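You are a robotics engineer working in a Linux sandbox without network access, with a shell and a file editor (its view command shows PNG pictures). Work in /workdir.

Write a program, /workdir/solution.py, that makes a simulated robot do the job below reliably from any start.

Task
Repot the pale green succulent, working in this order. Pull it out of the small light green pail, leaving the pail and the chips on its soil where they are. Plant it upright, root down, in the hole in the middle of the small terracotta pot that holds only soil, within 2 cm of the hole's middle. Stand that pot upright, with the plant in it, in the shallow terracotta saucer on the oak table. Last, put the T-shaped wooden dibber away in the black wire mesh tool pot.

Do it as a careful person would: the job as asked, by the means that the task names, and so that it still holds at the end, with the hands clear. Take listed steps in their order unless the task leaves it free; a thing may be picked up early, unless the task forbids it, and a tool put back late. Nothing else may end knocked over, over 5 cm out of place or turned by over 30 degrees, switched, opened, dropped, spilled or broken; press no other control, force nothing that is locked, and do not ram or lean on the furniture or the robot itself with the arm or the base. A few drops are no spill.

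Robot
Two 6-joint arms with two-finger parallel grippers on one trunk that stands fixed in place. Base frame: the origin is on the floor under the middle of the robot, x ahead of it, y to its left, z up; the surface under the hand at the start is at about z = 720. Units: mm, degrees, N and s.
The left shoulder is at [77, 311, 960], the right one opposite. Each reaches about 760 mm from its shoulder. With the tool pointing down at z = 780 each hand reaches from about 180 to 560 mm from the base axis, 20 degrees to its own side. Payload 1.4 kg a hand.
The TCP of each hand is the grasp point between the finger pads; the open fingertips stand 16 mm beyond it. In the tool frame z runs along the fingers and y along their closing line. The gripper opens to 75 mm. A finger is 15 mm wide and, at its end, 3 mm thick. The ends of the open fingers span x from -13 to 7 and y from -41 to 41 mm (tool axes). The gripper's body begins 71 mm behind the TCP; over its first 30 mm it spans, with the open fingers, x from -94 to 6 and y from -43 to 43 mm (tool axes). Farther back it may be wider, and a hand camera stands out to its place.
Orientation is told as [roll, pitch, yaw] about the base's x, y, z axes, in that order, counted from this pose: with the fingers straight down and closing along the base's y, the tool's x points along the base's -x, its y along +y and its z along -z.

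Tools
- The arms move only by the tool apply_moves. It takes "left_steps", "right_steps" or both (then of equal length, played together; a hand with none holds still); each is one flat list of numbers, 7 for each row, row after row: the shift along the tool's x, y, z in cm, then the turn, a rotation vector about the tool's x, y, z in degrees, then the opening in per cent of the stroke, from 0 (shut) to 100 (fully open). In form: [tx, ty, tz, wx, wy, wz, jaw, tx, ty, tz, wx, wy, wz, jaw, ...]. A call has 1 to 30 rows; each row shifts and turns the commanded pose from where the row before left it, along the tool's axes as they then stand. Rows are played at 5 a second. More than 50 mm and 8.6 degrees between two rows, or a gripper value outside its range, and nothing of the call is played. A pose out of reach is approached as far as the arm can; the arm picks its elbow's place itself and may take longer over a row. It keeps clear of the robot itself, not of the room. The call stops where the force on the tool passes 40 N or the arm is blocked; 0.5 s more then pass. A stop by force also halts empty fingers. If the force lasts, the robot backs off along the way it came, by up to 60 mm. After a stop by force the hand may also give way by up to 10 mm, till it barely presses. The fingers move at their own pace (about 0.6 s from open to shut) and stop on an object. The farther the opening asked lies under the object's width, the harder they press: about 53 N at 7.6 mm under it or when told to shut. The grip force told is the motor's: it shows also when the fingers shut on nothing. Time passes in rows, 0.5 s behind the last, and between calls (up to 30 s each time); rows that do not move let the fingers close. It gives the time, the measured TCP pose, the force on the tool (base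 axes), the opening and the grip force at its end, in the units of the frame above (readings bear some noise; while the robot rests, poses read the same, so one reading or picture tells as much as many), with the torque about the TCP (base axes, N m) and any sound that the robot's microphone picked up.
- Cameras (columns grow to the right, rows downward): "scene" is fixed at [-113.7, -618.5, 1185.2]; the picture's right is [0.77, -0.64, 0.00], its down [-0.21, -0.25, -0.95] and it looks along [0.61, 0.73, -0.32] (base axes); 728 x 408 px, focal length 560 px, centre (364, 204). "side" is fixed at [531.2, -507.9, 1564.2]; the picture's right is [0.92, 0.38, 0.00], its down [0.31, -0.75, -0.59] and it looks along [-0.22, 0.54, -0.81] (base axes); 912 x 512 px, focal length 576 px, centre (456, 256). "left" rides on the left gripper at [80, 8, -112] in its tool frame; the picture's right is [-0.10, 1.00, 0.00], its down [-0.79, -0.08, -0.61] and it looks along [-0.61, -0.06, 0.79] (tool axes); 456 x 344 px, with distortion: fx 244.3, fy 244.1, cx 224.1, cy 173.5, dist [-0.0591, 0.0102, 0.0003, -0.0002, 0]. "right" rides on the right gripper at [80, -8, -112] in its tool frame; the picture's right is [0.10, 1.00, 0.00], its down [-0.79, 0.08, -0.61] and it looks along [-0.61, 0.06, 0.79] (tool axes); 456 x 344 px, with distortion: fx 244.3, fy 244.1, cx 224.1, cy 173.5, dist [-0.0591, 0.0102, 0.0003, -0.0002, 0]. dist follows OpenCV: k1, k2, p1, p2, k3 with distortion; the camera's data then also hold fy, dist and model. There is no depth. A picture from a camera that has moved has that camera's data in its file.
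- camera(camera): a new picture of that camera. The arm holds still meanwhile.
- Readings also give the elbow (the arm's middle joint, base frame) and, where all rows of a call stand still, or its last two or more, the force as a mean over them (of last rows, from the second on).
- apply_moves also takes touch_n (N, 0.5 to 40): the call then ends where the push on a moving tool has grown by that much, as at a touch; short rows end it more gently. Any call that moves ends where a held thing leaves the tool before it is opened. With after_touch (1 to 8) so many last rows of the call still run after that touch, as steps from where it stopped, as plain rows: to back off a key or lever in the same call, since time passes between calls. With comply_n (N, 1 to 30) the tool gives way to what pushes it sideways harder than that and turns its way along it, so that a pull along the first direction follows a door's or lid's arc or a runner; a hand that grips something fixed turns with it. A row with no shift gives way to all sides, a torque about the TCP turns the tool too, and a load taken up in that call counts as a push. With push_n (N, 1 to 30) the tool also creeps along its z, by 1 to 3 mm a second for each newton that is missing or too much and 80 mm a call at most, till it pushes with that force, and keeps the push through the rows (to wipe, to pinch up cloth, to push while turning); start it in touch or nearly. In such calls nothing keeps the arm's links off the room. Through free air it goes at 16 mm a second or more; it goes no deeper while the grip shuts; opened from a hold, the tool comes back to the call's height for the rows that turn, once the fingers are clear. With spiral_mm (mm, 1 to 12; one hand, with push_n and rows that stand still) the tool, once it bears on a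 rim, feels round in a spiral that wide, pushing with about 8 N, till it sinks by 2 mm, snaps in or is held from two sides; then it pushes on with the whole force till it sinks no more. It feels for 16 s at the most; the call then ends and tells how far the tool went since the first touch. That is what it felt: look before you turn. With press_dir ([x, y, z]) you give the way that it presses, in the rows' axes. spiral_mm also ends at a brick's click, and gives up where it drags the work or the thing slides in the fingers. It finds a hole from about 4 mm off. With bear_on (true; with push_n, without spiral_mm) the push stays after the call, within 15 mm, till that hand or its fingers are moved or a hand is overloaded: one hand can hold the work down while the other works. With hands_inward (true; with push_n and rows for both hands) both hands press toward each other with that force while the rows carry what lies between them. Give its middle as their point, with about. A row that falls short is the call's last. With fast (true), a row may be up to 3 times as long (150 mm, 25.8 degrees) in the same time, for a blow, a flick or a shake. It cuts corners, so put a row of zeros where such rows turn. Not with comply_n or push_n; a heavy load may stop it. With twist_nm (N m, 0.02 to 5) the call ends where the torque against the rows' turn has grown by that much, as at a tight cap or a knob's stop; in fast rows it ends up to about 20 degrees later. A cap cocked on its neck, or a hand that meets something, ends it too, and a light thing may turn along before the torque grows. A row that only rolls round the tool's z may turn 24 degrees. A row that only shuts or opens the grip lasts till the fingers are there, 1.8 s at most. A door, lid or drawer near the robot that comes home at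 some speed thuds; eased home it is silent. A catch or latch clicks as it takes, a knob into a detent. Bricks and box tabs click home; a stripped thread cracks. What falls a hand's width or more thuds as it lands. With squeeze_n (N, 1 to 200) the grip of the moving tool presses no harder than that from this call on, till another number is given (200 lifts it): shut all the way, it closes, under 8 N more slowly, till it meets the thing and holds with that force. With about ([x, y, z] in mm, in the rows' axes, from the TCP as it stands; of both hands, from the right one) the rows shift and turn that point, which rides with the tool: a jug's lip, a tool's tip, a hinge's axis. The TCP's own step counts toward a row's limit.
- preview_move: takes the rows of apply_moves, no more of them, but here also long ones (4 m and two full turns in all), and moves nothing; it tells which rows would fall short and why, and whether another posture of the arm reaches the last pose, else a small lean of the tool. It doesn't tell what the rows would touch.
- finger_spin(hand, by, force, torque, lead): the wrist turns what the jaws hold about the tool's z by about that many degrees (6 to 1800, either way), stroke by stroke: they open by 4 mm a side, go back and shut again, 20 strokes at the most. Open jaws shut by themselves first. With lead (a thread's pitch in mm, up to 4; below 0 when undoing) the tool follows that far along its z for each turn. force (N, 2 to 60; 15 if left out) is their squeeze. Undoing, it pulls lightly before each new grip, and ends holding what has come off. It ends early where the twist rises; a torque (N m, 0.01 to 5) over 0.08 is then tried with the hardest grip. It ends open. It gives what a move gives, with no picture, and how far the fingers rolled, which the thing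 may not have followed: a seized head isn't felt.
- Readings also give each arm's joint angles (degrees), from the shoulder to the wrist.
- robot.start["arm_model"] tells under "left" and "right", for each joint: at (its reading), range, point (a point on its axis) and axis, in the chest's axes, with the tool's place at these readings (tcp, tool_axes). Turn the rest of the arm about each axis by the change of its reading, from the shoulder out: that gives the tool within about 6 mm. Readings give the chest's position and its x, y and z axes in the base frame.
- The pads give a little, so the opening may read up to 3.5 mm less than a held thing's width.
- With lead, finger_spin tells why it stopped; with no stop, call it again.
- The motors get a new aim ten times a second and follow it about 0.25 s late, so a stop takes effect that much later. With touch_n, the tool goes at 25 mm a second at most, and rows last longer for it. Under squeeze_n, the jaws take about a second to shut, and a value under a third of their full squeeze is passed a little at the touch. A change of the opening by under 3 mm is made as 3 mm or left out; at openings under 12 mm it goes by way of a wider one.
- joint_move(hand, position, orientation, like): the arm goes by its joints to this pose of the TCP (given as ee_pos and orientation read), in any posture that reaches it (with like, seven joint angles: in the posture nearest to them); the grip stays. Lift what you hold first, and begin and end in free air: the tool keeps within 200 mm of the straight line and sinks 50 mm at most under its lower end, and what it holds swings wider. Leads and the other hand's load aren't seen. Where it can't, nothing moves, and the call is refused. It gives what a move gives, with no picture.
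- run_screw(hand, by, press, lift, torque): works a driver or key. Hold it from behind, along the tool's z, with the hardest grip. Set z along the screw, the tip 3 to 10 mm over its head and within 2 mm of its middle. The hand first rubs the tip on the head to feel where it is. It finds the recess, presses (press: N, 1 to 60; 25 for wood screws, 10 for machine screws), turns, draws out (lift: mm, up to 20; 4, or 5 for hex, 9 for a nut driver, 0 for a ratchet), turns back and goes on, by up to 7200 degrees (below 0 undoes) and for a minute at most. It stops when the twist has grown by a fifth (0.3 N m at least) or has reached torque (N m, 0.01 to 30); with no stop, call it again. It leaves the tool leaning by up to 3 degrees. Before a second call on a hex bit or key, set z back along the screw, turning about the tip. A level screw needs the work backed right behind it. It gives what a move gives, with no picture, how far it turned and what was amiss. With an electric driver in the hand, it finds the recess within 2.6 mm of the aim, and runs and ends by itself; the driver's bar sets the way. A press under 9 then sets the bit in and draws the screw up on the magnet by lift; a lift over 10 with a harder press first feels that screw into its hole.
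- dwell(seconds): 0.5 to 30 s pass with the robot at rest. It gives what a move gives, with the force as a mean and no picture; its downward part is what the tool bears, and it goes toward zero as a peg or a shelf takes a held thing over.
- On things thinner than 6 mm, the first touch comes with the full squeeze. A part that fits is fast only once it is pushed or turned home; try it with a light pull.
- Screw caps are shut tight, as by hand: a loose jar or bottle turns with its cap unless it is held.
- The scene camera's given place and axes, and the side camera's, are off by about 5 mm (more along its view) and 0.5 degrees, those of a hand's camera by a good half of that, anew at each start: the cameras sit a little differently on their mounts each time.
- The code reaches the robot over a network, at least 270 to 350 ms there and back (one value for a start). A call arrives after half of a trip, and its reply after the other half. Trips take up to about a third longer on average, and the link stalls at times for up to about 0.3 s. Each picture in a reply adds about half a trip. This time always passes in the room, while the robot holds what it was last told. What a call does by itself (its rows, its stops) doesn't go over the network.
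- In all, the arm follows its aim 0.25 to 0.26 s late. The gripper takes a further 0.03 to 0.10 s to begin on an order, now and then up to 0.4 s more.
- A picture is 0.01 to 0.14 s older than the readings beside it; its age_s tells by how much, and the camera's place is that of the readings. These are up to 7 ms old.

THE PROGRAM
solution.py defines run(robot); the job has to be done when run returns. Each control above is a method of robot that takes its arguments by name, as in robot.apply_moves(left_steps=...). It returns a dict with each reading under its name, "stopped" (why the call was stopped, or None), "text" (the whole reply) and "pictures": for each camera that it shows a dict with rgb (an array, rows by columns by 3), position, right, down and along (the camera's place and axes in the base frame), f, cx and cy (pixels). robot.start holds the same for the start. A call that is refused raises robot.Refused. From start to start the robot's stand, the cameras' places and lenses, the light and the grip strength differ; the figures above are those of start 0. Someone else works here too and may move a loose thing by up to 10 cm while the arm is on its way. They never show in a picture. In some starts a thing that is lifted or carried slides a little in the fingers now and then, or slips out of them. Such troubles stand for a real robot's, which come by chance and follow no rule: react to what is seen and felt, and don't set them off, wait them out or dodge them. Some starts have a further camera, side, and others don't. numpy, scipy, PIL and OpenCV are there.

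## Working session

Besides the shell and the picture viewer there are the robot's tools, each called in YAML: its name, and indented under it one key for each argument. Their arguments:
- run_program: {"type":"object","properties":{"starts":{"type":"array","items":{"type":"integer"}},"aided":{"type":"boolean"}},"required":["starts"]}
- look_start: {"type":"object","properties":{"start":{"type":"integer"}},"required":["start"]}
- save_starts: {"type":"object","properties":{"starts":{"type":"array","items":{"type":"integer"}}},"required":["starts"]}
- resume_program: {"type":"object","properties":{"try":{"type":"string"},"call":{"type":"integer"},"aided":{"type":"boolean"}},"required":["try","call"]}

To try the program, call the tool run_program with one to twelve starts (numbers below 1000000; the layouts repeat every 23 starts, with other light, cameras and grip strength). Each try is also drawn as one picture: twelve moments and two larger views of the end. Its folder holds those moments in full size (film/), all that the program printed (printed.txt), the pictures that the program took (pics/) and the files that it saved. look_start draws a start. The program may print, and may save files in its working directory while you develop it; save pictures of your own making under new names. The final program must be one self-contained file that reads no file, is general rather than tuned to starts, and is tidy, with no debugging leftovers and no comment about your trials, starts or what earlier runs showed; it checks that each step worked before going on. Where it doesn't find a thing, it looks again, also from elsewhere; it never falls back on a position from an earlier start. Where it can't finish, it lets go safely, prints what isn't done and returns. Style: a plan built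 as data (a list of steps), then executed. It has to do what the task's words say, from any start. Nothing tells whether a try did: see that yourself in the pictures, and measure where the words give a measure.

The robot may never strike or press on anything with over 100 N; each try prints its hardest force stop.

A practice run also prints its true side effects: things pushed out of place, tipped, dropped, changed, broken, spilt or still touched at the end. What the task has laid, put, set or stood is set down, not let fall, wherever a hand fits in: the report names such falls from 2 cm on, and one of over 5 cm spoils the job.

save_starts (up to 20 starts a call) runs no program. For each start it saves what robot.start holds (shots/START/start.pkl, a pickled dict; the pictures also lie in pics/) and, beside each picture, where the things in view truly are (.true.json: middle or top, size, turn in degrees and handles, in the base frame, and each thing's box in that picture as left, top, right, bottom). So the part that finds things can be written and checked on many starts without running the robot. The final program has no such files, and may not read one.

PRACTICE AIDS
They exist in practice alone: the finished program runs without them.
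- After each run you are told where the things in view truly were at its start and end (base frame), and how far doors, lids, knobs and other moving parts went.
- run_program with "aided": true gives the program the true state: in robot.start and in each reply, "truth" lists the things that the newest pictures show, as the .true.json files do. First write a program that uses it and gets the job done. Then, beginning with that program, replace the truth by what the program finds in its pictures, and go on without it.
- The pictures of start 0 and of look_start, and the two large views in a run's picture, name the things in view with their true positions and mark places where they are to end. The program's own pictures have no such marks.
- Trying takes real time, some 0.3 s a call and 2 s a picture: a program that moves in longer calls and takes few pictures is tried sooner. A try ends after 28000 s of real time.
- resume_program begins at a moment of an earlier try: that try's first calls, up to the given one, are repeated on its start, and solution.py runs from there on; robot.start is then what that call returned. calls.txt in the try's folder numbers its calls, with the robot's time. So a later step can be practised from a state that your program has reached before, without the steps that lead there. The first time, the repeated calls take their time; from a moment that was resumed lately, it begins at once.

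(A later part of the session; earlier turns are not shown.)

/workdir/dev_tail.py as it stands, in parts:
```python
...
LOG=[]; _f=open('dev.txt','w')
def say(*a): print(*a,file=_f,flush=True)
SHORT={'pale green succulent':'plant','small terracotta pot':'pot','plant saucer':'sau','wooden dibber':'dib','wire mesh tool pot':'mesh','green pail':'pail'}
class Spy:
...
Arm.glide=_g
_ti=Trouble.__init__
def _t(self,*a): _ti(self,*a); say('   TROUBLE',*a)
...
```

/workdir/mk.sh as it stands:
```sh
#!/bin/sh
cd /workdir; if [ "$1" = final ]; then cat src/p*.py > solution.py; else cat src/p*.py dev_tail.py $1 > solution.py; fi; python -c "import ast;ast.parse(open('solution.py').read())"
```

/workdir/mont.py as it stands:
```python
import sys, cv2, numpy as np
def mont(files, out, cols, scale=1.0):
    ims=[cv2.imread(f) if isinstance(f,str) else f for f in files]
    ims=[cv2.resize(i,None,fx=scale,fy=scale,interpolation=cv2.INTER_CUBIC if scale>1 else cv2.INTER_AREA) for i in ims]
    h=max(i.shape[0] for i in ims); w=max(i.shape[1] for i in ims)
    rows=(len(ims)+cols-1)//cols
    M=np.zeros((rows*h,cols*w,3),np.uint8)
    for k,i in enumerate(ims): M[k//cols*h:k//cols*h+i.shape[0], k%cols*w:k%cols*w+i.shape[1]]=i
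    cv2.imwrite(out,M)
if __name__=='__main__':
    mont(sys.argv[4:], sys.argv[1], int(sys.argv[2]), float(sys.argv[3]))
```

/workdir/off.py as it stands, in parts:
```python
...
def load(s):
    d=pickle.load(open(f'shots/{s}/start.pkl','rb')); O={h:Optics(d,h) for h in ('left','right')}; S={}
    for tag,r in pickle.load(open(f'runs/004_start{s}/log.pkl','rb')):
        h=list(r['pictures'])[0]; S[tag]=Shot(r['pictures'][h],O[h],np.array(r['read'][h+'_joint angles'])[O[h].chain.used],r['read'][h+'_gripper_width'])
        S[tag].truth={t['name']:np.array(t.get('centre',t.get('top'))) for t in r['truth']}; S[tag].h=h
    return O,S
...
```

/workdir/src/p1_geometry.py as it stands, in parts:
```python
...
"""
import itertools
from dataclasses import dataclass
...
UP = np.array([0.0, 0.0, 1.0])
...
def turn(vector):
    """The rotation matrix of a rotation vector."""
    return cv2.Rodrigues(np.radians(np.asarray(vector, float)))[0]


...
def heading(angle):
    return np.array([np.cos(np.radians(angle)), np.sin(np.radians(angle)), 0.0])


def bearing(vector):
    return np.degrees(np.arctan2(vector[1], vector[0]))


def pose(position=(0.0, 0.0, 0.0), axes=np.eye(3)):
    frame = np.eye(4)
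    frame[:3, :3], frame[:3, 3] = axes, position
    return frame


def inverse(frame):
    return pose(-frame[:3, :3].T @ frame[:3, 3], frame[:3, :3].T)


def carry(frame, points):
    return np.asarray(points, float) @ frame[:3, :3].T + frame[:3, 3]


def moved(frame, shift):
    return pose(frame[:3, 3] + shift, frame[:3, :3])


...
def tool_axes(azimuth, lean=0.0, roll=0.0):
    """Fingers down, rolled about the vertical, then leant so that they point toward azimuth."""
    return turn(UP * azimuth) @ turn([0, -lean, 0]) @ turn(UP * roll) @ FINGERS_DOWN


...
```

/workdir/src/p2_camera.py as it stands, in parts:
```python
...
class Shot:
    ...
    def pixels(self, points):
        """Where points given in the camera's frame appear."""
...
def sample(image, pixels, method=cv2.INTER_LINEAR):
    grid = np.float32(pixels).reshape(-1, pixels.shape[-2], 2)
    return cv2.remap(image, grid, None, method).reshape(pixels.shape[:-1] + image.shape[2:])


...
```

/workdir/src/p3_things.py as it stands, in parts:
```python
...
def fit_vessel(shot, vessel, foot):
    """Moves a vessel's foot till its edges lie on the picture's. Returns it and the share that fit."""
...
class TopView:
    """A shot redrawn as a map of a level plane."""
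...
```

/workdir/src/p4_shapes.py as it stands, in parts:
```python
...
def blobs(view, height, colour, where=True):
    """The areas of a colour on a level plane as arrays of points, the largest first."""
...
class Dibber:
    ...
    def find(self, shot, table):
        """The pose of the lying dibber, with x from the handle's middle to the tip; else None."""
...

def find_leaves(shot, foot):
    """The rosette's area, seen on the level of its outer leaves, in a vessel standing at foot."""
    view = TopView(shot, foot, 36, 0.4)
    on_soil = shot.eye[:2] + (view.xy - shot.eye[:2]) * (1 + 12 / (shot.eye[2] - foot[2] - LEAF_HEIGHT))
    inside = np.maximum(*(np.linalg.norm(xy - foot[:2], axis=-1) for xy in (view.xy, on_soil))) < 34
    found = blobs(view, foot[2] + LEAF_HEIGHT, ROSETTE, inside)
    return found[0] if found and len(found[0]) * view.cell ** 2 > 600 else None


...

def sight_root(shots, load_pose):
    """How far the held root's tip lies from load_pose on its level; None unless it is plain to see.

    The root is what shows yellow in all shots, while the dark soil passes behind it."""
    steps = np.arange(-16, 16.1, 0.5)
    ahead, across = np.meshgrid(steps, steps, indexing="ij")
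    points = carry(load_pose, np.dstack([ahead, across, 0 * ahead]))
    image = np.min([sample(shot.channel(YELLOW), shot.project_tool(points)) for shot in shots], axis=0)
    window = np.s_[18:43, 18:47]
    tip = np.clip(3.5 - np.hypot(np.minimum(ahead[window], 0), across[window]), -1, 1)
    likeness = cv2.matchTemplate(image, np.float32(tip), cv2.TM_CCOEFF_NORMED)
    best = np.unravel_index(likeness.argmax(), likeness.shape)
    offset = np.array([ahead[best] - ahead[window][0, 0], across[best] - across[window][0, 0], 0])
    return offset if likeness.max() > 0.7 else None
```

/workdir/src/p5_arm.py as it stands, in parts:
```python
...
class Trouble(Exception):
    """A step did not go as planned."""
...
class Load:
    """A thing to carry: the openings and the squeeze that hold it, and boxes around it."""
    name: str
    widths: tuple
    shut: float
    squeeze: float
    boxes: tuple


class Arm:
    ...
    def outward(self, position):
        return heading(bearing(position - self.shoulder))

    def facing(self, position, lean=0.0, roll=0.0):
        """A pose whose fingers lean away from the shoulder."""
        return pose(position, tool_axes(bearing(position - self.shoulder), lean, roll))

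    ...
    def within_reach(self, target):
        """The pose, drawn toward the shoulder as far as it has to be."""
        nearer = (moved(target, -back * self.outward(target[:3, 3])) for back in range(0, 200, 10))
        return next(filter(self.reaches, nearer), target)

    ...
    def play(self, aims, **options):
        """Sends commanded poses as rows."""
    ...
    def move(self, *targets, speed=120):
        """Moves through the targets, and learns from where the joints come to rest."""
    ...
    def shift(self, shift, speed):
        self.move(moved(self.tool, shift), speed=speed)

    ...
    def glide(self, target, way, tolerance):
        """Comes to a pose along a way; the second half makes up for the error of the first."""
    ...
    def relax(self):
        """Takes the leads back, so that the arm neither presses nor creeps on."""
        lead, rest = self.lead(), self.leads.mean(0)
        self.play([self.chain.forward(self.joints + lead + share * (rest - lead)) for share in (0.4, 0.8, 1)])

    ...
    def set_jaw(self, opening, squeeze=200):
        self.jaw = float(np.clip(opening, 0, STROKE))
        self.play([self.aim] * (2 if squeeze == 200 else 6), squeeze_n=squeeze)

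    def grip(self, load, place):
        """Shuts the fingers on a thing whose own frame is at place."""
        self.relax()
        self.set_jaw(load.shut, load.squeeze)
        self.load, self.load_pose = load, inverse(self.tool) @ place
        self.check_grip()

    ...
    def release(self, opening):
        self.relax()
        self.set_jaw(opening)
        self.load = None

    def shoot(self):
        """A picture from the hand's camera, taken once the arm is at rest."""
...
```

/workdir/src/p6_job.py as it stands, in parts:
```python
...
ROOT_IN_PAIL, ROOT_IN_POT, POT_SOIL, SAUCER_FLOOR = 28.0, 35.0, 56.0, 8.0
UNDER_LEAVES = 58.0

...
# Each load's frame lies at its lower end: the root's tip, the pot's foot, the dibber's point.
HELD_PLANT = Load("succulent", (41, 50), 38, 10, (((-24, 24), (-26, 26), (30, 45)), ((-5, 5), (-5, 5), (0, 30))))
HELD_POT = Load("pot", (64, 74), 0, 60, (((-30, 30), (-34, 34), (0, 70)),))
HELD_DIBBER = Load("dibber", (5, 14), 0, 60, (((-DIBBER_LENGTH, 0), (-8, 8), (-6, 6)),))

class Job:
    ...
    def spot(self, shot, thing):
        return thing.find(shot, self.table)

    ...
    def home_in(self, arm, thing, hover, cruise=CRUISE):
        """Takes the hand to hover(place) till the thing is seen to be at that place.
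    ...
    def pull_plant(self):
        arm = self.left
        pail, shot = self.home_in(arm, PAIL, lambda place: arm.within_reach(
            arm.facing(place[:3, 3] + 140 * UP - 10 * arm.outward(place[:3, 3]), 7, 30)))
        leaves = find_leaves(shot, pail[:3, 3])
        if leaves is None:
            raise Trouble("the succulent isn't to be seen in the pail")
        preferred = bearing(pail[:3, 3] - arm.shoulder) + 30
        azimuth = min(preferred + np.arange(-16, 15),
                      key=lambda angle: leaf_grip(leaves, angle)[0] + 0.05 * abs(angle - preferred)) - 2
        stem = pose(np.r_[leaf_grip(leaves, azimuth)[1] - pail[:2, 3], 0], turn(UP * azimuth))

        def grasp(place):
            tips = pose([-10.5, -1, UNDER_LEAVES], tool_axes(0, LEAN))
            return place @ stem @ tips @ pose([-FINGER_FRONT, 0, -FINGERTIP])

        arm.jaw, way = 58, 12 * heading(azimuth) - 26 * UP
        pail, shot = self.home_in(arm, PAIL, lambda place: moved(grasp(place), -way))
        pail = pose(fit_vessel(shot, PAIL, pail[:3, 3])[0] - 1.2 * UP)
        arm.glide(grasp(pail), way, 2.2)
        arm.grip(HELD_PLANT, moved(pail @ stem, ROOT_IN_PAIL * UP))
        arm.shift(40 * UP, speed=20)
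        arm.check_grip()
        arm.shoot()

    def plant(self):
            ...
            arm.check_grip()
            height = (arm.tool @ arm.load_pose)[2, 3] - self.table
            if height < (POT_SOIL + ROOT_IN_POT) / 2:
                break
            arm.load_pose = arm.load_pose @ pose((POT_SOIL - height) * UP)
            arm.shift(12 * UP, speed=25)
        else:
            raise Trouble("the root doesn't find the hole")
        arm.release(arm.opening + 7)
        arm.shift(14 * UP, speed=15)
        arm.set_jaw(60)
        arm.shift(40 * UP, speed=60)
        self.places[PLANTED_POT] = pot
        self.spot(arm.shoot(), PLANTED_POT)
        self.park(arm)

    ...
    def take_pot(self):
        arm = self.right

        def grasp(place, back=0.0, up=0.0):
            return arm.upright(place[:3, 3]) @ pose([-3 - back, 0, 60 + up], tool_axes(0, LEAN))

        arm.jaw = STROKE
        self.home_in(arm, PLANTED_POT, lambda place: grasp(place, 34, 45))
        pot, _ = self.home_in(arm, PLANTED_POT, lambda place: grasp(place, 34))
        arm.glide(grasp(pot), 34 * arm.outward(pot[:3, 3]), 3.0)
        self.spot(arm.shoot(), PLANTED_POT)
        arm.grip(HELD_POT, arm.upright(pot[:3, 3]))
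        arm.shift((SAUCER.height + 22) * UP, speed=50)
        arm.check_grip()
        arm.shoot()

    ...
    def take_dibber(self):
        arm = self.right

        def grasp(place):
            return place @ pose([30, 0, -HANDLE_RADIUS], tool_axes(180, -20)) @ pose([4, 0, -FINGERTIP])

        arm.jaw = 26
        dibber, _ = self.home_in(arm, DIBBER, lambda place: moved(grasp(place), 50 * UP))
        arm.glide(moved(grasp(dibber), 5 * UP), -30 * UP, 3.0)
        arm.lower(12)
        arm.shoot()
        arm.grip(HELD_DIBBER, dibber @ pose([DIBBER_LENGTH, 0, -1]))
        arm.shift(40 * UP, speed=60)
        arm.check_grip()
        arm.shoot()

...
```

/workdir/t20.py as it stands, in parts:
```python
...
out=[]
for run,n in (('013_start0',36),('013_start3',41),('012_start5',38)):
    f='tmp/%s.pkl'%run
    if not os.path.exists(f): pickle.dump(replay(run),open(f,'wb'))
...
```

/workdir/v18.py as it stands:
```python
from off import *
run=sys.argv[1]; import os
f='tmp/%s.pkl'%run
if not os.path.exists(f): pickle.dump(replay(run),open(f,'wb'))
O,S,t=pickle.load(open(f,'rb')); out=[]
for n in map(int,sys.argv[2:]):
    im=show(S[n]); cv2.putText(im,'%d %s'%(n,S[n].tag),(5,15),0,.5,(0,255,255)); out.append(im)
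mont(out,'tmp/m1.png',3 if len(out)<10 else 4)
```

View /workdir/tmp/m1.png

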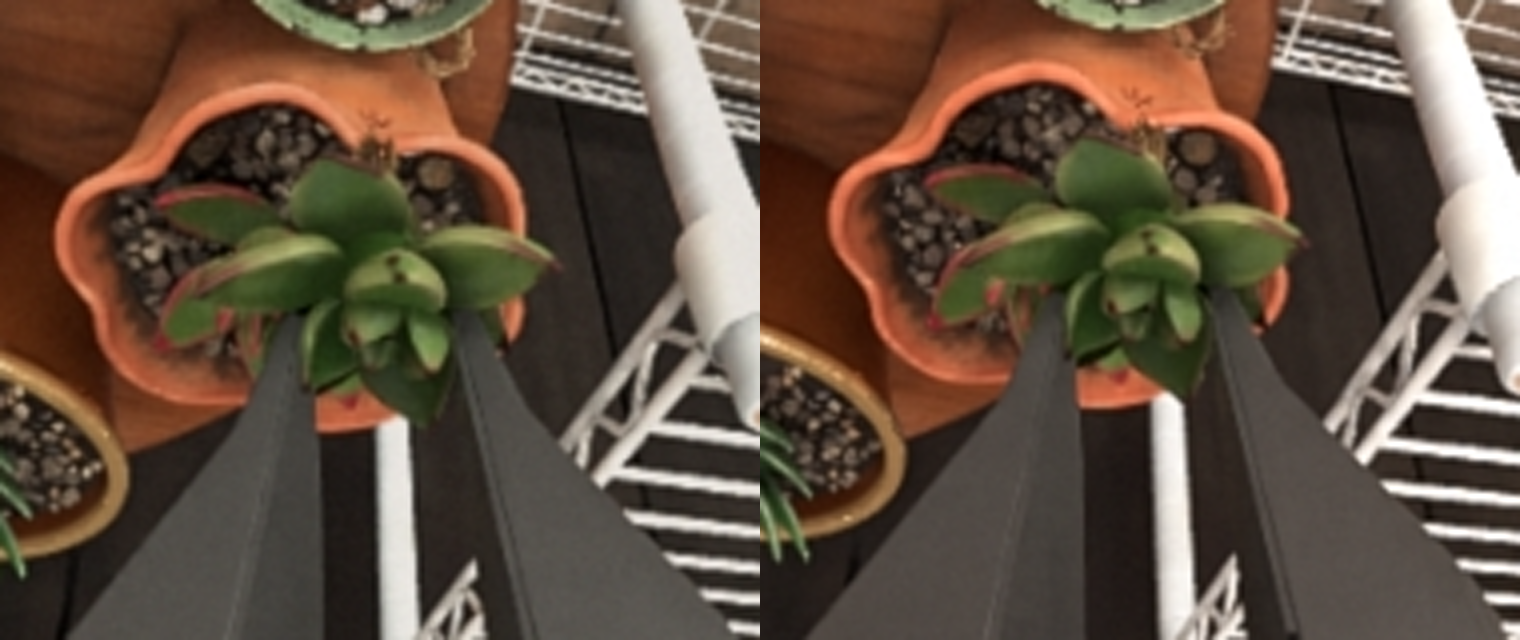

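```bash
cd /workdir && cat > t22.py <<'E'
from off import *
import os
out=[]
for run in ('017_start0','017_start1','018_start2','018_start3','013_start3','012_start5'):
    O,S,t=pickle.load(open('tmp/%s.pkl'%run,'rb')); x=S[29]; p=PAIL.find(x,t)[:3,3]; L=find_leaves(x,p); m=L.mean(0); d=L-m
    ang=np.degrees(np.arctan2(d[:,1],d[:,0])); r=np.hypot(*d.T)
    sig=np.array([r[np.abs((ang-a+180)%360-180)<1.5].max() for a in range(360)]); sig=ndimage.gaussian_filter1d(sig,3,mode='wrap')
    mx=np.where(sig==ndimage.maximum_filter1d(sig,30,mode='wrap'))[0]; mn=np.where(sig==ndimage.minimum_filter1d(sig,30,mode='wrap'))[0]
    print(run,m-p[:2],len(L)*.16,' tips',[(int(a),round(sig[a])) for a in mx],'notch',[(int(a),round(sig[a])) for a in mn])
    v=TopView(x,p,40,.2); im=sample(x.rgb,v.pixels(p[2]+63),cv2.INTER_CUBIC).clip(0,255).astype(np.uint8)[...,::-1].copy()
    for a in range(0,360,4):
        q=(m-p[:2]+sig[a]*heading(a)[:2]+40)/.2; cv2.circle(im,(int(q[1]),int(q[0])),1,(0,255,255),-1)
    out.append(im[::-1,::-1].copy())
mont(out[:4],'tmp/m1.png',4)
E
rm -f tmp/m1.png; python t22.py
```

```text
017_start0 [ -3.9   0.6] 1270.72  tips [(39, 23), (90, 22), (138, 23), (215, 25), (280, 23), (346, 26)] notch [(17, 17), (68, 16), (106, 19), (175, 16), (245, 17), (307, 13)]
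017_start1 [ -4.0   0.5] 1277.6000000000001  tips [(34, 22), (89, 22), (137, 23), (216, 26), (279, 24), (345, 27)] notch [(17, 17), (67, 17), (109, 19), (174, 16), (246, 16), (303, 13)]
018_start2 [ -4.3   0.7] 1299.84  tips [(38, 23), (88, 22), (139, 24), (216, 26), (278, 23), (346, 27)] notch [(17, 17), (68, 16), (106, 19), (173, 16), (246, 16), (303, 13)]
018_start3 [ -4.2   0.6] 1300.64  tips [(39, 23), (87, 22), (137, 24), (216, 26), (279, 23), (346, 27)] notch [(17, 17), (67, 16), (107, 19), (174, 16), (247, 17), (305, 13)]
013_start3 [ -4.2   0.6] 1258.24  tips [(39, 22), (87, 21), (136, 24), (215, 25), (279, 23), (346, 26)] notch [(18, 17), (67, 16), (106, 19), (173, 15), (245, 17), (305, 13)]
012_start5 [ -4.3   0.5] 1273.6000000000001  tips [(38, 22), (89, 22), (137, 24), (215, 25), (280, 24), (347, 26)] notch [(18, 16), (67, 17), (109, 19), (173, 15), (246, 16), (306, 13)]
```

View /workdir/tmp/m1.png

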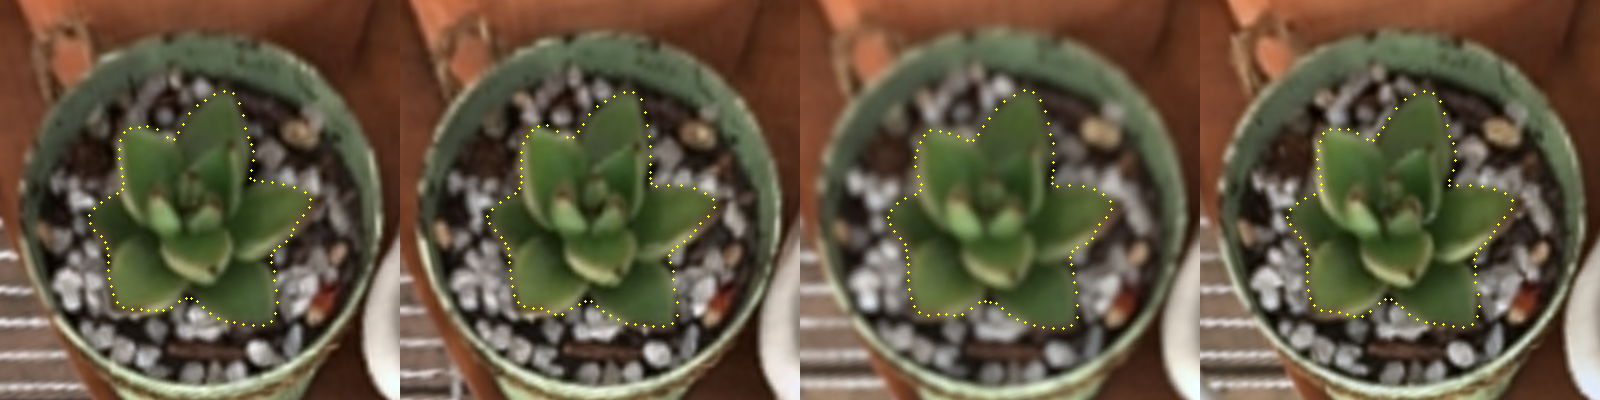

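```bash
cd /workdir && python - <<'E'
s=open('src/p4_shapes.py').read()
a=s.index('def find_leaves'); b=s.index('def sight_root')
s=s[:a]+'''# The rosette's outline from above: bearing and radius of its tips and notches. Toward bearing 0
# lies the side on which the fingers get in between the leaves.
OUTLINE = np.array([(13, 23), (42, 16), (63, 22), (82, 19), (112, 24), (149, 15), (190, 26), (221, 16),
                    (254, 24), (280, 12), (321, 27), (352, 17)])


def find_rosette(shot, foot, height):
    """The frame of the upright succulent, relative to the foot of its vessel; else None."""
    view = TopView(shot, foot, 36, 0.4)
    on_soil = shot.eye[:2] + (view.xy - shot.eye[:2]) * (1 + 12 / (shot.eye[2] - foot[2] - height))
    inside = np.maximum(*(np.linalg.norm(xy - foot[:2], axis=-1) for xy in (view.xy, on_soil))) < 34
    found = blobs(view, foot[2] + height, ROSETTE, inside)
    if not found or len(found[0]) * view.cell ** 2 < 800:
        return None
    middle = found[0].mean(0)
    spokes = (found[0] - middle).T
    radii = np.zeros(180)
    np.maximum.at(radii, np.int32(bearing(spokes) // 2), np.hypot(*spokes))
    likeness = [np.corrcoef(radii, np.interp(np.arange(1, 360, 2) - angle, *OUTLINE.T, period=360))[0, 1]
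                for angle in range(360)]
    return pose([*middle - foot[:2], 0], turn(UP * np.argmax(likeness))) if max(likeness) > 0.7 else None


'''+s[b:]
open('src/p4_shapes.py','w').write(s)
E
cat > t22.py <<'E'
from off import *
for run in ('017_start0','017_start1','018_start2','018_start3','013_start3','012_start5'):
    O,S,t=pickle.load(open('tmp/%s.pkl'%run,'rb')); o=[]
    for n,x in S.items():
        if n>27 and ('pull' in x.tag or 'trials' in x.tag) and 'home' in x.tag and len(o)<9:
            p=PAIL.find(x,t)
            if p is None: o.append(None); continue
            r=find_rosette(x,p[:3,3],63); T=x.T.get('pale green succulent')
            o.append(None if r is None else (n,*np.round(r[:2,3],1).tolist(),int(round(bearing(r[:,0])-(T['yaw']+90 if T else 0)))))
    print(run,*o)
E
python t22.py
cat > e18.py <<'E'

def trials(self):
    arm=self.left; robot=arm.robot
    rng=np.random.default_rng(int(abs(robot.start['left_ee_pos'][0]*1000+robot.start['right_ee_pos'][2]*77)))
    def tr(n):
        for l in LOG[::-1]:
            for t in l[4].get('truth') or []:
                if t['name']==n and l[4].get('pictures'): return np.array([*t['centre'],t['tilt'],t['yaw']])
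    for i in range(8):
        fwd,h,daz,lean=rng.uniform(-1,9),rng.uniform(58,65),rng.uniform(-8,8),(25,18)[i%2]
        arm.jaw=46
        pail, shot = self.home_in(arm, PAIL, lambda place: arm.within_reach(arm.facing(place[:3, 3] + 140 * UP - 10 * arm.outward(place[:3, 3]), 7, 30)))
        ros=find_rosette(shot,pail[:3,3],63); az=bearing(ros[:,0])
        if not 0<az<50: say('RES az',az); return
        stem=ros@pose(axes=turn(UP*daz))
        def grasp(place): return place @ stem @ pose([fwd, 0, h], tool_axes(0, lean)) @ pose([-FINGER_FRONT, 0, -FINGERTIP])
        way=10*heading(az+daz)-26*UP
        pail, shot = self.home_in(arm, PAIL, lambda place: moved(grasp(place), -way))
        pail = pose(fit_vessel(shot, PAIL, pail[:3, 3])[0] - 1.2 * UP)
        p0,q0=tr('pale green succulent'),tr('green pail')
        rel=lambda: carry(inverse(pail@stem)@arm.tool,[FINGER_FRONT,0,FINGERTIP])
        arm.move(grasp(pail),speed=15); a=rel()
        try:
            arm.relax(); b=rel()
            arm.set_jaw(0,10)
        except Trouble as t: say('RES stop')
        try:
            c=rel(); w=arm.opening; G=arm.tool
            arm.shift(14*UP,speed=20); arm.shoot(); p1=tr('pale green succulent'); w1=arm.opening
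            say('RES az%.0f%+.0f l%d'%(az,daz,lean),'err',a-[fwd,0,h],'AT',b,'close',c-b,'w %.1f %.1f'%(w,w1),'dp',(p1-p0).astype(int),'pail',(tr('green pail')-q0)[:2].astype(int))
            arm.move(moved(G,1*UP),speed=15); arm.relax()
        except Trouble as t: say('RES fail',az,fwd,h,a,t)
        arm.set_jaw(46); arm.shift(25*UP,speed=40)
PLAN[1:]=[('trials',trials)]
E
./mk.sh e18.py
```

```text
017_start0 (29, -3.9, 0.6, 25) (31, -3.3, 0.8, 25)
017_start1 (29, -4.0, 0.5, 25) (31, -3.3, 0.6, 24)
018_start2 (29, -4.3, 0.7, 25) (31, -3.9, 0.5, 24) (42, -3.1, 0.6, 25) (44, -3.1, 0.9, 23) (55, -3.0, 0.7, 25) (57, -2.9, 0.8, 25) (68, -3.2, 0.8, 25) (70, -3.0, 1.2, 24) (78, -3.4, 1.2, 25)
018_start3 (29, -4.2, 0.6, 25) (31, -4.1, 0.7, 23) (42, -3.8, -0.4, 25) (44, -3.3, -0.5, 25) (55, -3.9, -1.4, 25) (57, -3.2, -1.3, 25) (68, -3.8, -1.1, 24) (70, -3.5, -1.4, 22) (81, -3.8, -2.4, 24)
013_start3 (29, -4.2, 0.6, 25) None (33, -3.6, 0.1, 24) (35, -3.0, 0.1, 25)
012_start5 (29, -4.3, 0.5, 25) (31, -3.6, 0.7, 25)
```

run_program:
  starts: [0,1,2,3]
  aided: true

```text
start 0: the program ran to its end; ended at 157 s after 79 calls; force stops 0; side effects: none; picture: runs/029_start0/film.png
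truly, at the start (base frame, mm): green pail middle [550.0, 200.0, 752.0], turned -90.0 degrees; pale green succulent middle [547.0, 200.0, 773.0], turned -90.0 degrees; planting hole in the small terracotta pot top [400.0, 0.0, 749.0], turned -90.0 degrees; small terracotta pot middle [400.0, 0.0, 753.0], turned -90.0 degrees; plant saucer middle [340.0, -160.0, 734.0], turned -90.0 degrees; wooden dibber middle [480.0, -127.0, 726.0], turned -90.0 degrees; wire mesh tool pot middle [570.0, -200.0, 769.0], turned -90.0 degrees; white planted pot middle [527.0, 108.0, 784.0], turned -90.0 degrees; round terracotta planter middle [623.0, 17.0, 795.0], turned -90.0 degrees
truly, at the end (base frame, mm): green pail middle [545.0, 200.0, 752.0], turned -87.0 degrees; pale green succulent middle [539.0, 197.0, 774.0], turned -140.0 degrees; planting hole in the small terracotta pot top [400.0, 0.0, 749.0], turned -90.0 degrees; small terracotta pot middle [400.0, 0.0, 753.0], turned -90.0 degrees; plant saucer middle [340.0, -160.0, 734.0], turned -90.0 degrees; wooden dibber middle [480.0, -127.0, 726.0], turned -90.0 degrees; wire mesh tool pot middle [570.0, -200.0, 769.0], turned -90.0 degrees; bark chip middle [519.0, 199.0, 771.0], turned -94.0 degrees; bark chip middle [525.0, 214.0, 770.0], turned -171.0 degrees; withered leaf middle [530.0, 172.0, 771.0], turned 159.0 degrees; pebble middle [601.0, 231.0, 801.0], turned -119.0 degrees; coir tuft middle [559.0, 225.0, 771.0], turned -167.0 degrees; pale wood chip middle [566.0, 222.0, 771.0], turned 97.0 degrees; bark chip middle [571.0, 188.0, 771.0], turned -121.0 degrees; bark chip middle [575.0, 202.0, 771.0], turned -70.0 degrees; red-edged succulent middle [636.0, 203.0, 809.0], turned -90.0 degrees

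start 1: the program ran to its end; ended at 256 s after 131 calls; force stops 0; side effects: none; picture: runs/029_start1/film.png
truly, at the start (base frame, mm): green pail middle [500.0, 150.0, 752.0], turned -90.0 degrees; pale green succulent middle [497.0, 149.0, 773.0], turned -90.0 degrees; planting hole in the small terracotta pot top [350.0, -50.0, 749.0], turned -90.0 degrees; small terracotta pot middle [350.0, -50.0, 753.0], turned -90.0 degrees; plant saucer middle [290.0, -210.0, 734.0], turned -90.0 degrees; wooden dibber middle [430.0, -177.0, 726.0], turned -90.0 degrees; wire mesh tool pot middle [520.0, -250.0, 769.0], turned -90.0 degrees; white planted pot middle [477.0, 58.0, 784.0], turned -90.0 degrees; round terracotta planter middle [573.0, -33.0, 795.0], turned -90.0 degrees; dry leaf middle [589.0, -160.0, 722.0], turned -54.0 degrees; coir tuft middle [515.0, 174.0, 771.0], turned 173.0 degrees; leaf brush middle [445.0, -410.0, 725.0], turned -87.0 degrees; pebble middle [551.0, 180.0, 801.0], turned -119.0 degrees; pebble middle [584.0, 199.0, 800.0], turned -168.0 degrees
truly, at the end (base frame, mm): green pail middle [496.0, 149.0, 752.0], turned -82.0 degrees; pale green succulent middle [493.0, 149.0, 774.0], turned -67.0 degrees; planting hole in the small terracotta pot top [350.0, -50.0, 749.0], turned -90.0 degrees; small terracotta pot middle [350.0, -50.0, 753.0], turned -90.0 degrees; plant saucer middle [290.0, -210.0, 734.0], turned -90.0 degrees; wooden dibber middle [430.0, -177.0, 726.0], turned -90.0 degrees; wire mesh tool pot middle [520.0, -250.0, 769.0], turned -90.0 degrees; bark chip middle [471.0, 144.0, 771.0], turned -87.0 degrees; bark chip middle [473.0, 169.0, 769.0], turned -99.0 degrees; coir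 tuft middle [509.0, 174.0, 771.0], turned -178.0 degrees; bark chip middle [514.0, 130.0, 771.0], turned -69.0 degrees; withered leaf middle [484.0, 121.0, 771.0], turned 162.0 degrees; bark chip middle [523.0, 139.0, 771.0], turned -115.0 degrees; bark chip middle [512.0, 122.0, 771.0], turned -118.0 degrees; pebble middle [551.0, 180.0, 801.0], turned -119.0 degrees; red-edged succulent middle [586.0, 153.0, 809.0], turned -90.0 degrees

start 2: the program ran to its end; ended at 209 s after 107 calls; force stops 0; side effects: none; picture: runs/029_start2/film.png
truly, at the start (base frame, mm): green pail middle [500.0, 200.0, 752.0], turned -90.0 degrees; pale green succulent middle [497.0, 199.0, 773.0], turned -90.0 degrees; planting hole in the small terracotta pot top [350.0, 0.0, 749.0], turned -90.0 degrees; small terracotta pot middle [350.0, 0.0, 753.0], turned -90.0 degrees; plant saucer middle [290.0, -160.0, 734.0], turned -90.0 degrees; wooden dibber middle [430.0, -127.0, 726.0], turned -90.0 degrees; wire mesh tool pot middle [520.0, -200.0, 769.0], turned -90.0 degrees; white planted pot middle [477.0, 108.0, 784.0], turned -90.0 degrees; round terracotta planter middle [574.0, 17.0, 795.0], turned -90.0 degrees; coir tuft middle [515.0, 224.0, 771.0], turned 173.0 degrees; lime succulent middle [639.0, 617.0, 893.0], turned -90.0 degrees; dry leaf middle [589.0, -110.0, 722.0], turned -54.0 degrees; leaf brush middle [445.0, -360.0, 725.0], turned -87.0 degrees; black glazed pot middle [640.0, 620.0, 866.0], turned -90.0 degrees; pebble middle [584.0, 249.0, 800.0], turned -168.0 degrees
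truly, at the end (base frame, mm): green pail middle [498.0, 199.0, 752.0], turned -102.0 degrees; pale green succulent middle [492.0, 198.0, 773.0], turned -144.0 degrees; planting hole in the small terracotta pot top [350.0, 0.0, 749.0], turned -90.0 degrees; small terracotta pot middle [350.0, 0.0, 753.0], turned -90.0 degrees; plant saucer middle [290.0, -160.0, 734.0], turned -90.0 degrees; wooden dibber middle [430.0, -127.0, 726.0], turned -90.0 degrees; wire mesh tool pot middle [520.0, -200.0, 769.0], turned -90.0 degrees; bark chip middle [473.0, 206.0, 771.0], turned -108.0 degrees; withered leaf middle [476.0, 178.0, 771.0], turned 130.0 degrees; pebble middle [550.0, 226.0, 801.0], turned -115.0 degrees; bark chip middle [482.0, 222.0, 769.0], turned -119.0 degrees; bark chip middle [505.0, 170.0, 771.0], turned -142.0 degrees; bark chip middle [508.0, 227.0, 771.0], turned -155.0 degrees; coir tuft middle [518.0, 219.0, 771.0], turned 166.0 degrees; bark chip middle [521.0, 182.0, 771.0], turned -134.0 degrees; bark chip middle [527.0, 197.0, 771.0], turned -81.0 degrees

start 3: the program ran to its end; ended at 131 s after 66 calls; force stops 0; side effects: none; picture: runs/029_start3/film.png
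truly, at the start (base frame, mm): green pail middle [550.0, 200.0, 752.0], turned -90.0 degrees; pale green succulent middle [547.0, 200.0, 773.0], turned -90.0 degrees; planting hole in the small terracotta pot top [400.0, 0.0, 749.0], turned -90.0 degrees; small terracotta pot middle [400.0, 0.0, 753.0], turned -90.0 degrees; plant saucer middle [340.0, -160.0, 734.0], turned -90.0 degrees; wooden dibber middle [480.0, -127.0, 726.0], turned -90.0 degrees; wire mesh tool pot middle [570.0, -200.0, 769.0], turned -90.0 degrees; white planted pot middle [527.0, 108.0, 784.0], turned -90.0 degrees
truly, at the end (base frame, mm): green pail middle [541.0, 201.0, 752.0], turned -90.0 degrees; pale green succulent middle [537.0, 205.0, 774.0], turned -28.0 degrees; planting hole in the small terracotta pot top [400.0, 0.0, 749.0], turned -90.0 degrees; small terracotta pot middle [400.0, 0.0, 753.0], turned -90.0 degrees; plant saucer middle [340.0, -160.0, 734.0], turned -90.0 degrees; wooden dibber middle [480.0, -127.0, 726.0], turned -90.0 degrees; wire mesh tool pot middle [570.0, -200.0, 769.0], turned -90.0 degrees; bark chip middle [514.0, 202.0, 771.0], turned -94.0 degrees; withered leaf middle [523.0, 175.0, 771.0], turned 141.0 degrees; bark chip middle [521.0, 221.0, 770.0], turned -111.0 degrees; bark chip middle [542.0, 229.0, 771.0], turned -107.0 degrees; bark chip middle [555.0, 181.0, 771.0], turned -79.0 degrees; bark chip middle [552.0, 173.0, 771.0], turned -126.0 degrees; coir tuft middle [556.0, 224.0, 771.0], turned 175.0 degrees; bark chip middle [566.0, 188.0, 771.0], turned -125.0 degrees; bark chip middle [569.0, 203.0, 771.0], turned -76.0 degrees
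```

```bash
cd /workdir && for r in runs/029_*; do echo $r; grep -E "RES" $r/dev.txt | sed 's/\[ */[/g; s/  */ /g; s/RES //' | cut -c1-170; done
```

```text
runs/029_start0
az25-0 l25 err [-1.8 3.4 -3.5] AT [-0.6 2.8 60.8] close [1.2 -0.1 0.8] w 22.0 22.0 dp [-3 -1 14 0 7] pail [-3 0]
fail 32.0 8.50839124605127 59.35801939761723 [6.7 1.2 65.2] the left arm was stopped in row 6 (left hand): the held thing left the tool; the commanded pose is now the mea
az39+2 l25 err [1.8 -0.7 -0.6] AT [8.7 -0.9 63.4] close [1.5 1. 0.2] w 14.8 14.8 dp [-1 -3 12 2 -23] pail [0 0]
az17-6 l18 err [1. -0.3 0.2] AT [10.8 -1. 63.8] close [0. -0. 0.1] w 14.8 14.8 dp [-2 -2 14 0 -41] pail [0 0]
az -23.00000000000001
runs/029_start1
az25+5 l25 err [-2.3 3.2 -2.5] AT [0. 1.1 61.9] close [0.2 1.3 -0.4] w 22.1 22.1 dp [-4 1 10 0 11] pail [-3 0]
az34+5 l18 err [-2.2 2.6 0.8] AT [3.2 2.7 65.8] close [-0.2 -1.1 0.4] w 20.3 20.3 dp [-1 1 13 4 -7] pail [0 0]
az27-2 l25 err [-2.1 1.1 -2.6] AT [-2.1 0.8 58.1] close [4.1 -1. 1.1] w 21.9 21.9 dp [-2 -2 13 1 -2] pail [-1 0]
az25+1 l18 err [0.7 1. -2.2] AT [-0.3 1.8 58.8] close [3.2 -0.5 0.5] w 22.1 22.1 dp [0 -1 14 1 4] pail [0 1]
az28-5 l25 err [-1. 0.8 1.3] AT [3.4 0.9 63.8] close [0. 0.6 -0.4] w 21.9 21.9 dp [0 0 13 0 -4] pail [0 0]
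az24-2 l18 err [-0.4 -0.2 -0.7] AT [-0.6 -1.1 60.6] close [2.2 1.5 0.5] w 22.1 22.1 dp [0 -2 12 1 1] pail [0 0]
az25-7 l25 err [-1.7 1.5 -0.2] AT [-2.1 0.8 63.7] close [0.7 0.4 0.1] w 22.6 22.6 dp [1 -1 13 6 12] pail [0 0]
az39+8 l18 err [-0.4 2.4 -1.4] AT [3.3 2.5 59.4] close [2.2 -0.3 0. ] w 21.8 21.8 dp [0 -1 11 1 8] pail [0 0]
runs/029_start2
az25-7 l25 err [-2.5 2.6 -2.3] AT [1.9 2.2 62.7] close [0.5 -0.3 0.1] w 21.8 20.2 dp [-1 0 13 3 -11] pail [-2 -1]
az15+6 l18 err [1.8 -0.9 0.5] AT [4.8 -1.3 63.7] close [0.6 1.2 -0.2] w 20.5 20.5 dp [1 -2 14 3 -10] pail [1 -1]
az13+3 l25 err [0.9 -0.6 0.4] AT [2.6 -1.1 62. ] close [1.5 0.9 0.4] w 21.8 21.8 dp [0 -2 14 2 0] pail [0 0]
az14+3 l18 err [1.5 -0. 4.1] AT [9.7 -0.9 68.5] close [0.8 -0.2 0.3] w 0.0 0.0 dp [0 -2 0 0 -25] pail [0 0]
az3-1 l25 err [1.2 -0.5 -0.7] AT [0.4 -0.7 62.4] close [2.6 0.8 0.6] w 22.1 22.1 dp [-1 0 13 2 0] pail [0 0]
az3-4 l18 err [1.9 -0.5 1.3] AT [9.8 -1. 66.2] close [1.1 -0.4 3.3] w 0.0 0.0 dp [-1 -1 -1 0 -31] pail [0 0]
az -26.000000000000025
runs/029_start3
az26+6 l25 err [-1.1 1.7 -1.8] AT [3.6 1.5 57.3] close [2.5 0.1 1.1] w 22.0 22.0 dp [-2 0 13 0 9] pail [-2 1]
az33+1 l18 err [-1.3 0.5 -1.6] AT [2.1 0.7 61.3] close [0.5 -0.2 0.3] w 22.0 19.7 dp [-2 1 11 5 0] pail [-2 0]
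fail 34.00000000000001 2.695736259873023 63.82987242381776 [1.8 1.7 61.3] the left arm was stopped in row 6 (left hand): the held thing left the tool; the commanded pose 
az 85.0
```

```bash
cd /workdir; rm -f tmp/m1.png; python v18.py 019_start1 87 89 79 && cp tmp/m1.png tmp/a.png; rm tmp/m1.png; python v18.py 029_start1 36 49 62; python -c "
import cv2,numpy as np
cv2.imwrite('tmp/m1.png',np.vstack([cv2.imread('tmp/a.png'),cv2.imread('tmp/m1.png')]))"; grep -n "shoot" runs/029_start1/dev.txt | grep -v home | head -5 | cut -c1-80
```

```text
3:3 survey:shoot camer r pail(500,150,752,0,-90.0) plant(497,149,773,0,-90.0) po
5:5 survey:shoot camer r
7:7 survey:shoot camer r
9:9 survey:shoot camer r
11:11 survey:shoot camer r
```

View /workdir/tmp/m1.png

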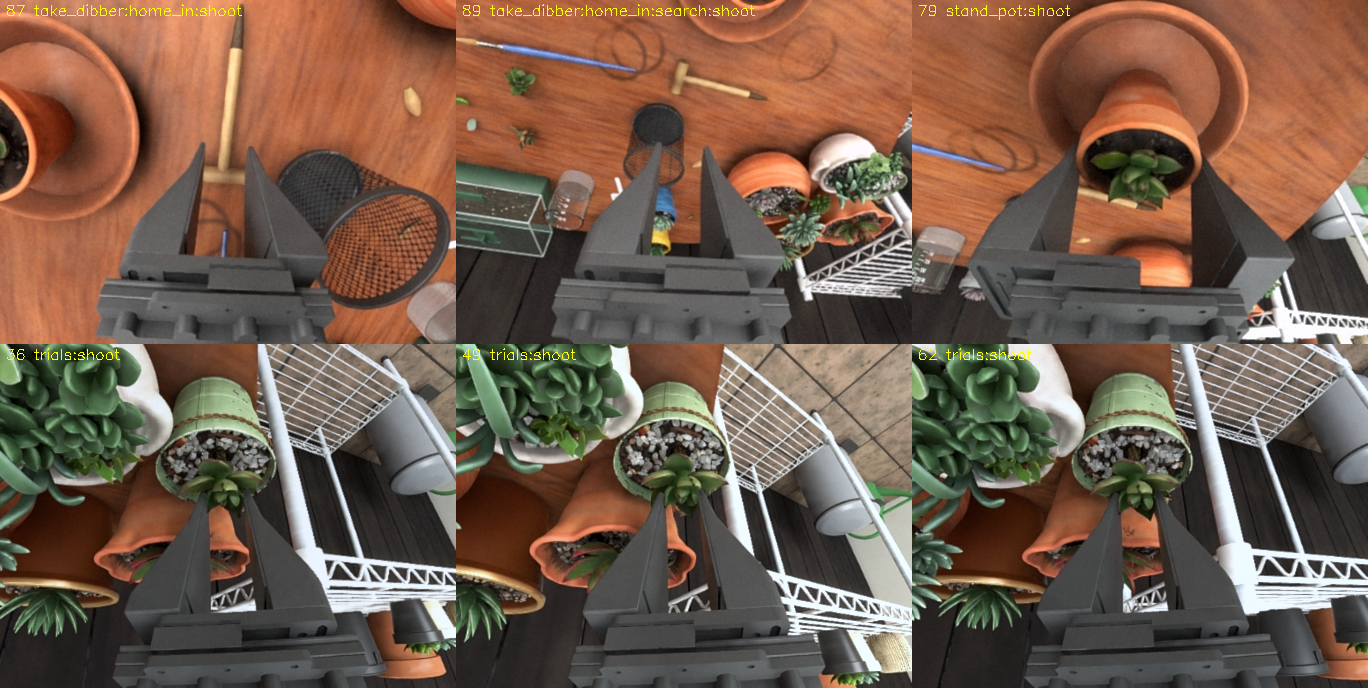

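```bash
cd /workdir && python - <<'E'
f='src/p6_job.py'; s=open(f).read()
a=s.index("        leaves = find_leaves("); b=s.index("        arm.shift(40 * UP, speed=20)")
s=s[:a]+'''        rosette = find_rosette(shot, pail[:3, 3], LEAF_HEIGHT)
        if rosette is None:
            raise Trouble("the succulent isn't to be seen in the pail")

        def grasp(place):
            tips = pose([0, 0, BETWEEN_LEAVES], tool_axes(0, 25))
            return place @ rosette @ tips @ pose([-FINGER_FRONT, 0, -FINGERTIP])

        arm.jaw, way = 46, -26 * UP
        pail, shot = self.home_in(arm, PAIL, lambda place: moved(grasp(place), -way))
        pail = pose(fit_vessel(shot, PAIL, pail[:3, 3])[0] - 1.2 * UP)
        arm.glide(grasp(pail), way, 2.4)
        arm.grip(HELD_PLANT, pail @ rosette @ pose([-1.5, -1.5, ROOT_IN_PAIL + 1]))
'''+s[b:]
s=s.replace('UNDER_LEAVES = 58.0','BETWEEN_LEAVES = 59.0')
s=s.replace('(41, 50), 38, 10,','(19, 25), 10,').replace('(64, 74), 0, 60,','(64, 74), 60,').replace('(5, 14), 0, 60,','(5, 14), 60,')
s=s.replace('''        arm.release(arm.opening + 7)
        arm.shift(14 * UP, speed=15)
        arm.set_jaw(60)
        arm.shift(40 * UP, speed=60)
        self.places[PLANTED_POT] = pot
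        self.spot(arm.shoot(), PLANTED_POT)
''','''        arm.release(40)
        arm.shift(24 * UP, speed=25)
        arm.jaw = STROKE
        self.places[PLANTED_POT] = pot
        pot, shot = self.home_in(arm, PLANTED_POT, lambda place: arm.within_reach(arm.facing(place[:3, 3] + 140 * UP, 7)))
        find_rosette(shot, pot[:3, 3], LEAF_HEIGHT + ROOT_IN_POT - ROOT_IN_PAIL)
''')
s=s.replace('''        arm.jaw = 26
        dibber, _ = self.home_in(arm, DIBBER, lambda place: moved(grasp(place), 50 * UP))
        arm.glide(moved(grasp(dibber), 5 * UP), -30 * UP, 3.0)
''','''        arm.jaw = STROKE
        dibber, _ = self.home_in(arm, DIBBER, lambda place: moved(grasp(place), 65 * UP))
        arm.set_jaw(26)
        arm.glide(moved(grasp(dibber), 5 * UP), -30 * UP, 3.0)
''')
open(f,'w').write(s)
f='src/p5_arm.py'; s=open(f).read()
s=s.replace('    shut: float\n','').replace('''        self.set_jaw(load.shut, load.squeeze)
''','''        with contextlib.suppress(Trouble):  # fingers that glance off a leaf count as a stop
            self.set_jaw(0, load.squeeze)
        self.play([self.aim] * 2)
''')
open(f,'w').write(s)
f='src/p1_geometry.py'; s=open(f).read()
s=s.replace('import itertools','import contextlib\nimport itertools')
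open(f,'w').write(s)
s=open('dev_tail.py').read()
s=s.replace('_ti=Trouble','''_fr=find_rosette
def find_rosette(*a):
    o=_fr(*a); say('   rosette',None if o is None else (o[:2,3],round(bearing(o[:,0])))); return o
_ti=Trouble''')
open('dev_tail.py','w').write(s)
E
./mk.sh
```

```text
(no output)
```

run_program:
  starts: [0,1]
  aided: true

```text
start 0: the program ran to its end; ended at 198 s after 100 calls; force stops 0; side effects: none; picture: runs/030_start0/film.png
truly, at the start (base frame, mm): green pail middle [550.0, 200.0, 752.0], turned -90.0 degrees; pale green succulent middle [547.0, 200.0, 773.0], turned -90.0 degrees; planting hole in the small terracotta pot top [400.0, 0.0, 749.0], turned -90.0 degrees; small terracotta pot middle [400.0, 0.0, 753.0], turned -90.0 degrees; plant saucer middle [340.0, -160.0, 734.0], turned -90.0 degrees; wooden dibber middle [480.0, -127.0, 726.0], turned -90.0 degrees; wire mesh tool pot middle [570.0, -200.0, 769.0], turned -90.0 degrees; white planted pot middle [527.0, 108.0, 784.0], turned -90.0 degrees; round terracotta planter middle [623.0, 17.0, 795.0], turned -90.0 degrees
truly, at the end (base frame, mm): green pail middle [550.0, 198.0, 752.0], turned -90.0 degrees; pale green succulent middle [335.0, -166.0, 788.0], turned -162.0 degrees; planting hole in the small terracotta pot top [335.0, -162.0, 757.0], turned -102.0 degrees; small terracotta pot middle [335.0, -162.0, 761.0], turned -102.0 degrees; plant saucer middle [340.0, -160.0, 734.0], turned -90.0 degrees; wooden dibber middle [490.0, -77.0, 726.0], turned -89.0 degrees; wire mesh tool pot middle [570.0, -200.0, 769.0], turned -90.0 degrees; dry leaf middle [639.0, -110.0, 722.0], turned -54.0 degrees; leaf brush middle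 [495.0, -360.0, 725.0], turned -87.0 degrees; dry leaf middle [681.0, -231.0, 722.0], turned 56.0 degrees; round terracotta planter middle [623.0, 17.0, 795.0], turned -90.0 degrees; bare-root green succulent middle [547.0, -399.0, 727.0], turned -85.0 degrees; blue glazed pot middle [750.0, -160.0, 753.0], turned -90.0 degrees; blue-grey succulent middle [751.0, -158.0, 781.0], turned -90.0 degrees; white planted pot middle [527.0, 108.0, 784.0], turned -90.0 degrees; bare-root red-tipped succulent middle [641.0, -418.0, 729.0], turned 59.0 degrees
Stopped: the dibber isn't held right. Not done: take the dibber; put it into the mesh pot

start 1: the program ran to its end; ended at 81 s after 39 calls; force stops 0; side effects: none; picture: runs/030_start1/film.png
truly, at the start (base frame, mm): green pail middle [500.0, 150.0, 752.0], turned -90.0 degrees; pale green succulent middle [497.0, 149.0, 773.0], turned -90.0 degrees; planting hole in the small terracotta pot top [350.0, -50.0, 749.0], turned -90.0 degrees; small terracotta pot middle [350.0, -50.0, 753.0], turned -90.0 degrees; plant saucer middle [290.0, -210.0, 734.0], turned -90.0 degrees; wooden dibber middle [430.0, -177.0, 726.0], turned -90.0 degrees; wire mesh tool pot middle [520.0, -250.0, 769.0], turned -90.0 degrees; white planted pot middle [477.0, 58.0, 784.0], turned -90.0 degrees; round terracotta planter middle [573.0, -33.0, 795.0], turned -90.0 degrees; dry leaf middle [589.0, -160.0, 722.0], turned -54.0 degrees; coir tuft middle [515.0, 174.0, 771.0], turned 173.0 degrees; leaf brush middle [445.0, -410.0, 725.0], turned -87.0 degrees; pebble middle [551.0, 180.0, 801.0], turned -119.0 degrees; pebble middle [584.0, 199.0, 800.0], turned -168.0 degrees
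truly, at the end (base frame, mm): green pail middle [500.0, 150.0, 752.0], turned -90.0 degrees; pale green succulent middle [497.0, 149.0, 773.0], turned -90.0 degrees; planting hole in the small terracotta pot top [350.0, -50.0, 749.0], turned -90.0 degrees; small terracotta pot middle [350.0, -50.0, 753.0], turned -90.0 degrees; plant saucer middle [290.0, -210.0, 734.0], turned -90.0 degrees; wooden dibber middle [430.0, -177.0, 726.0], turned -90.0 degrees; wire mesh tool pot middle [520.0, -250.0, 769.0], turned -90.0 degrees; bark chip middle [473.0, 149.0, 771.0], turned -101.0 degrees; pebble middle [551.0, 180.0, 801.0], turned -119.0 degrees; coir tuft middle [515.0, 174.0, 771.0], turned 173.0 degrees; pebble middle [557.0, 121.0, 800.0], turned -43.0 degrees; red-edged succulent middle [586.0, 153.0, 809.0], turned -90.0 degrees; pebble middle [584.0, 199.0, 800.0], turned -168.0 degrees; white planted pot middle [477.0, 58.0, 784.0], turned -90.0 degrees; frilled terracotta pot middle [591.0, 152.0, 767.0], turned -90.0 degrees; bark chip middle [628.0, 126.0, 799.0], turned 155.0 degrees
Stopped: the green pail is nowhere to be seen. Not done: pull the succulent out of the pail; plant it in the small pot; take the pot; stand it in the saucer; take the dibber; put it into the mesh pot
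```

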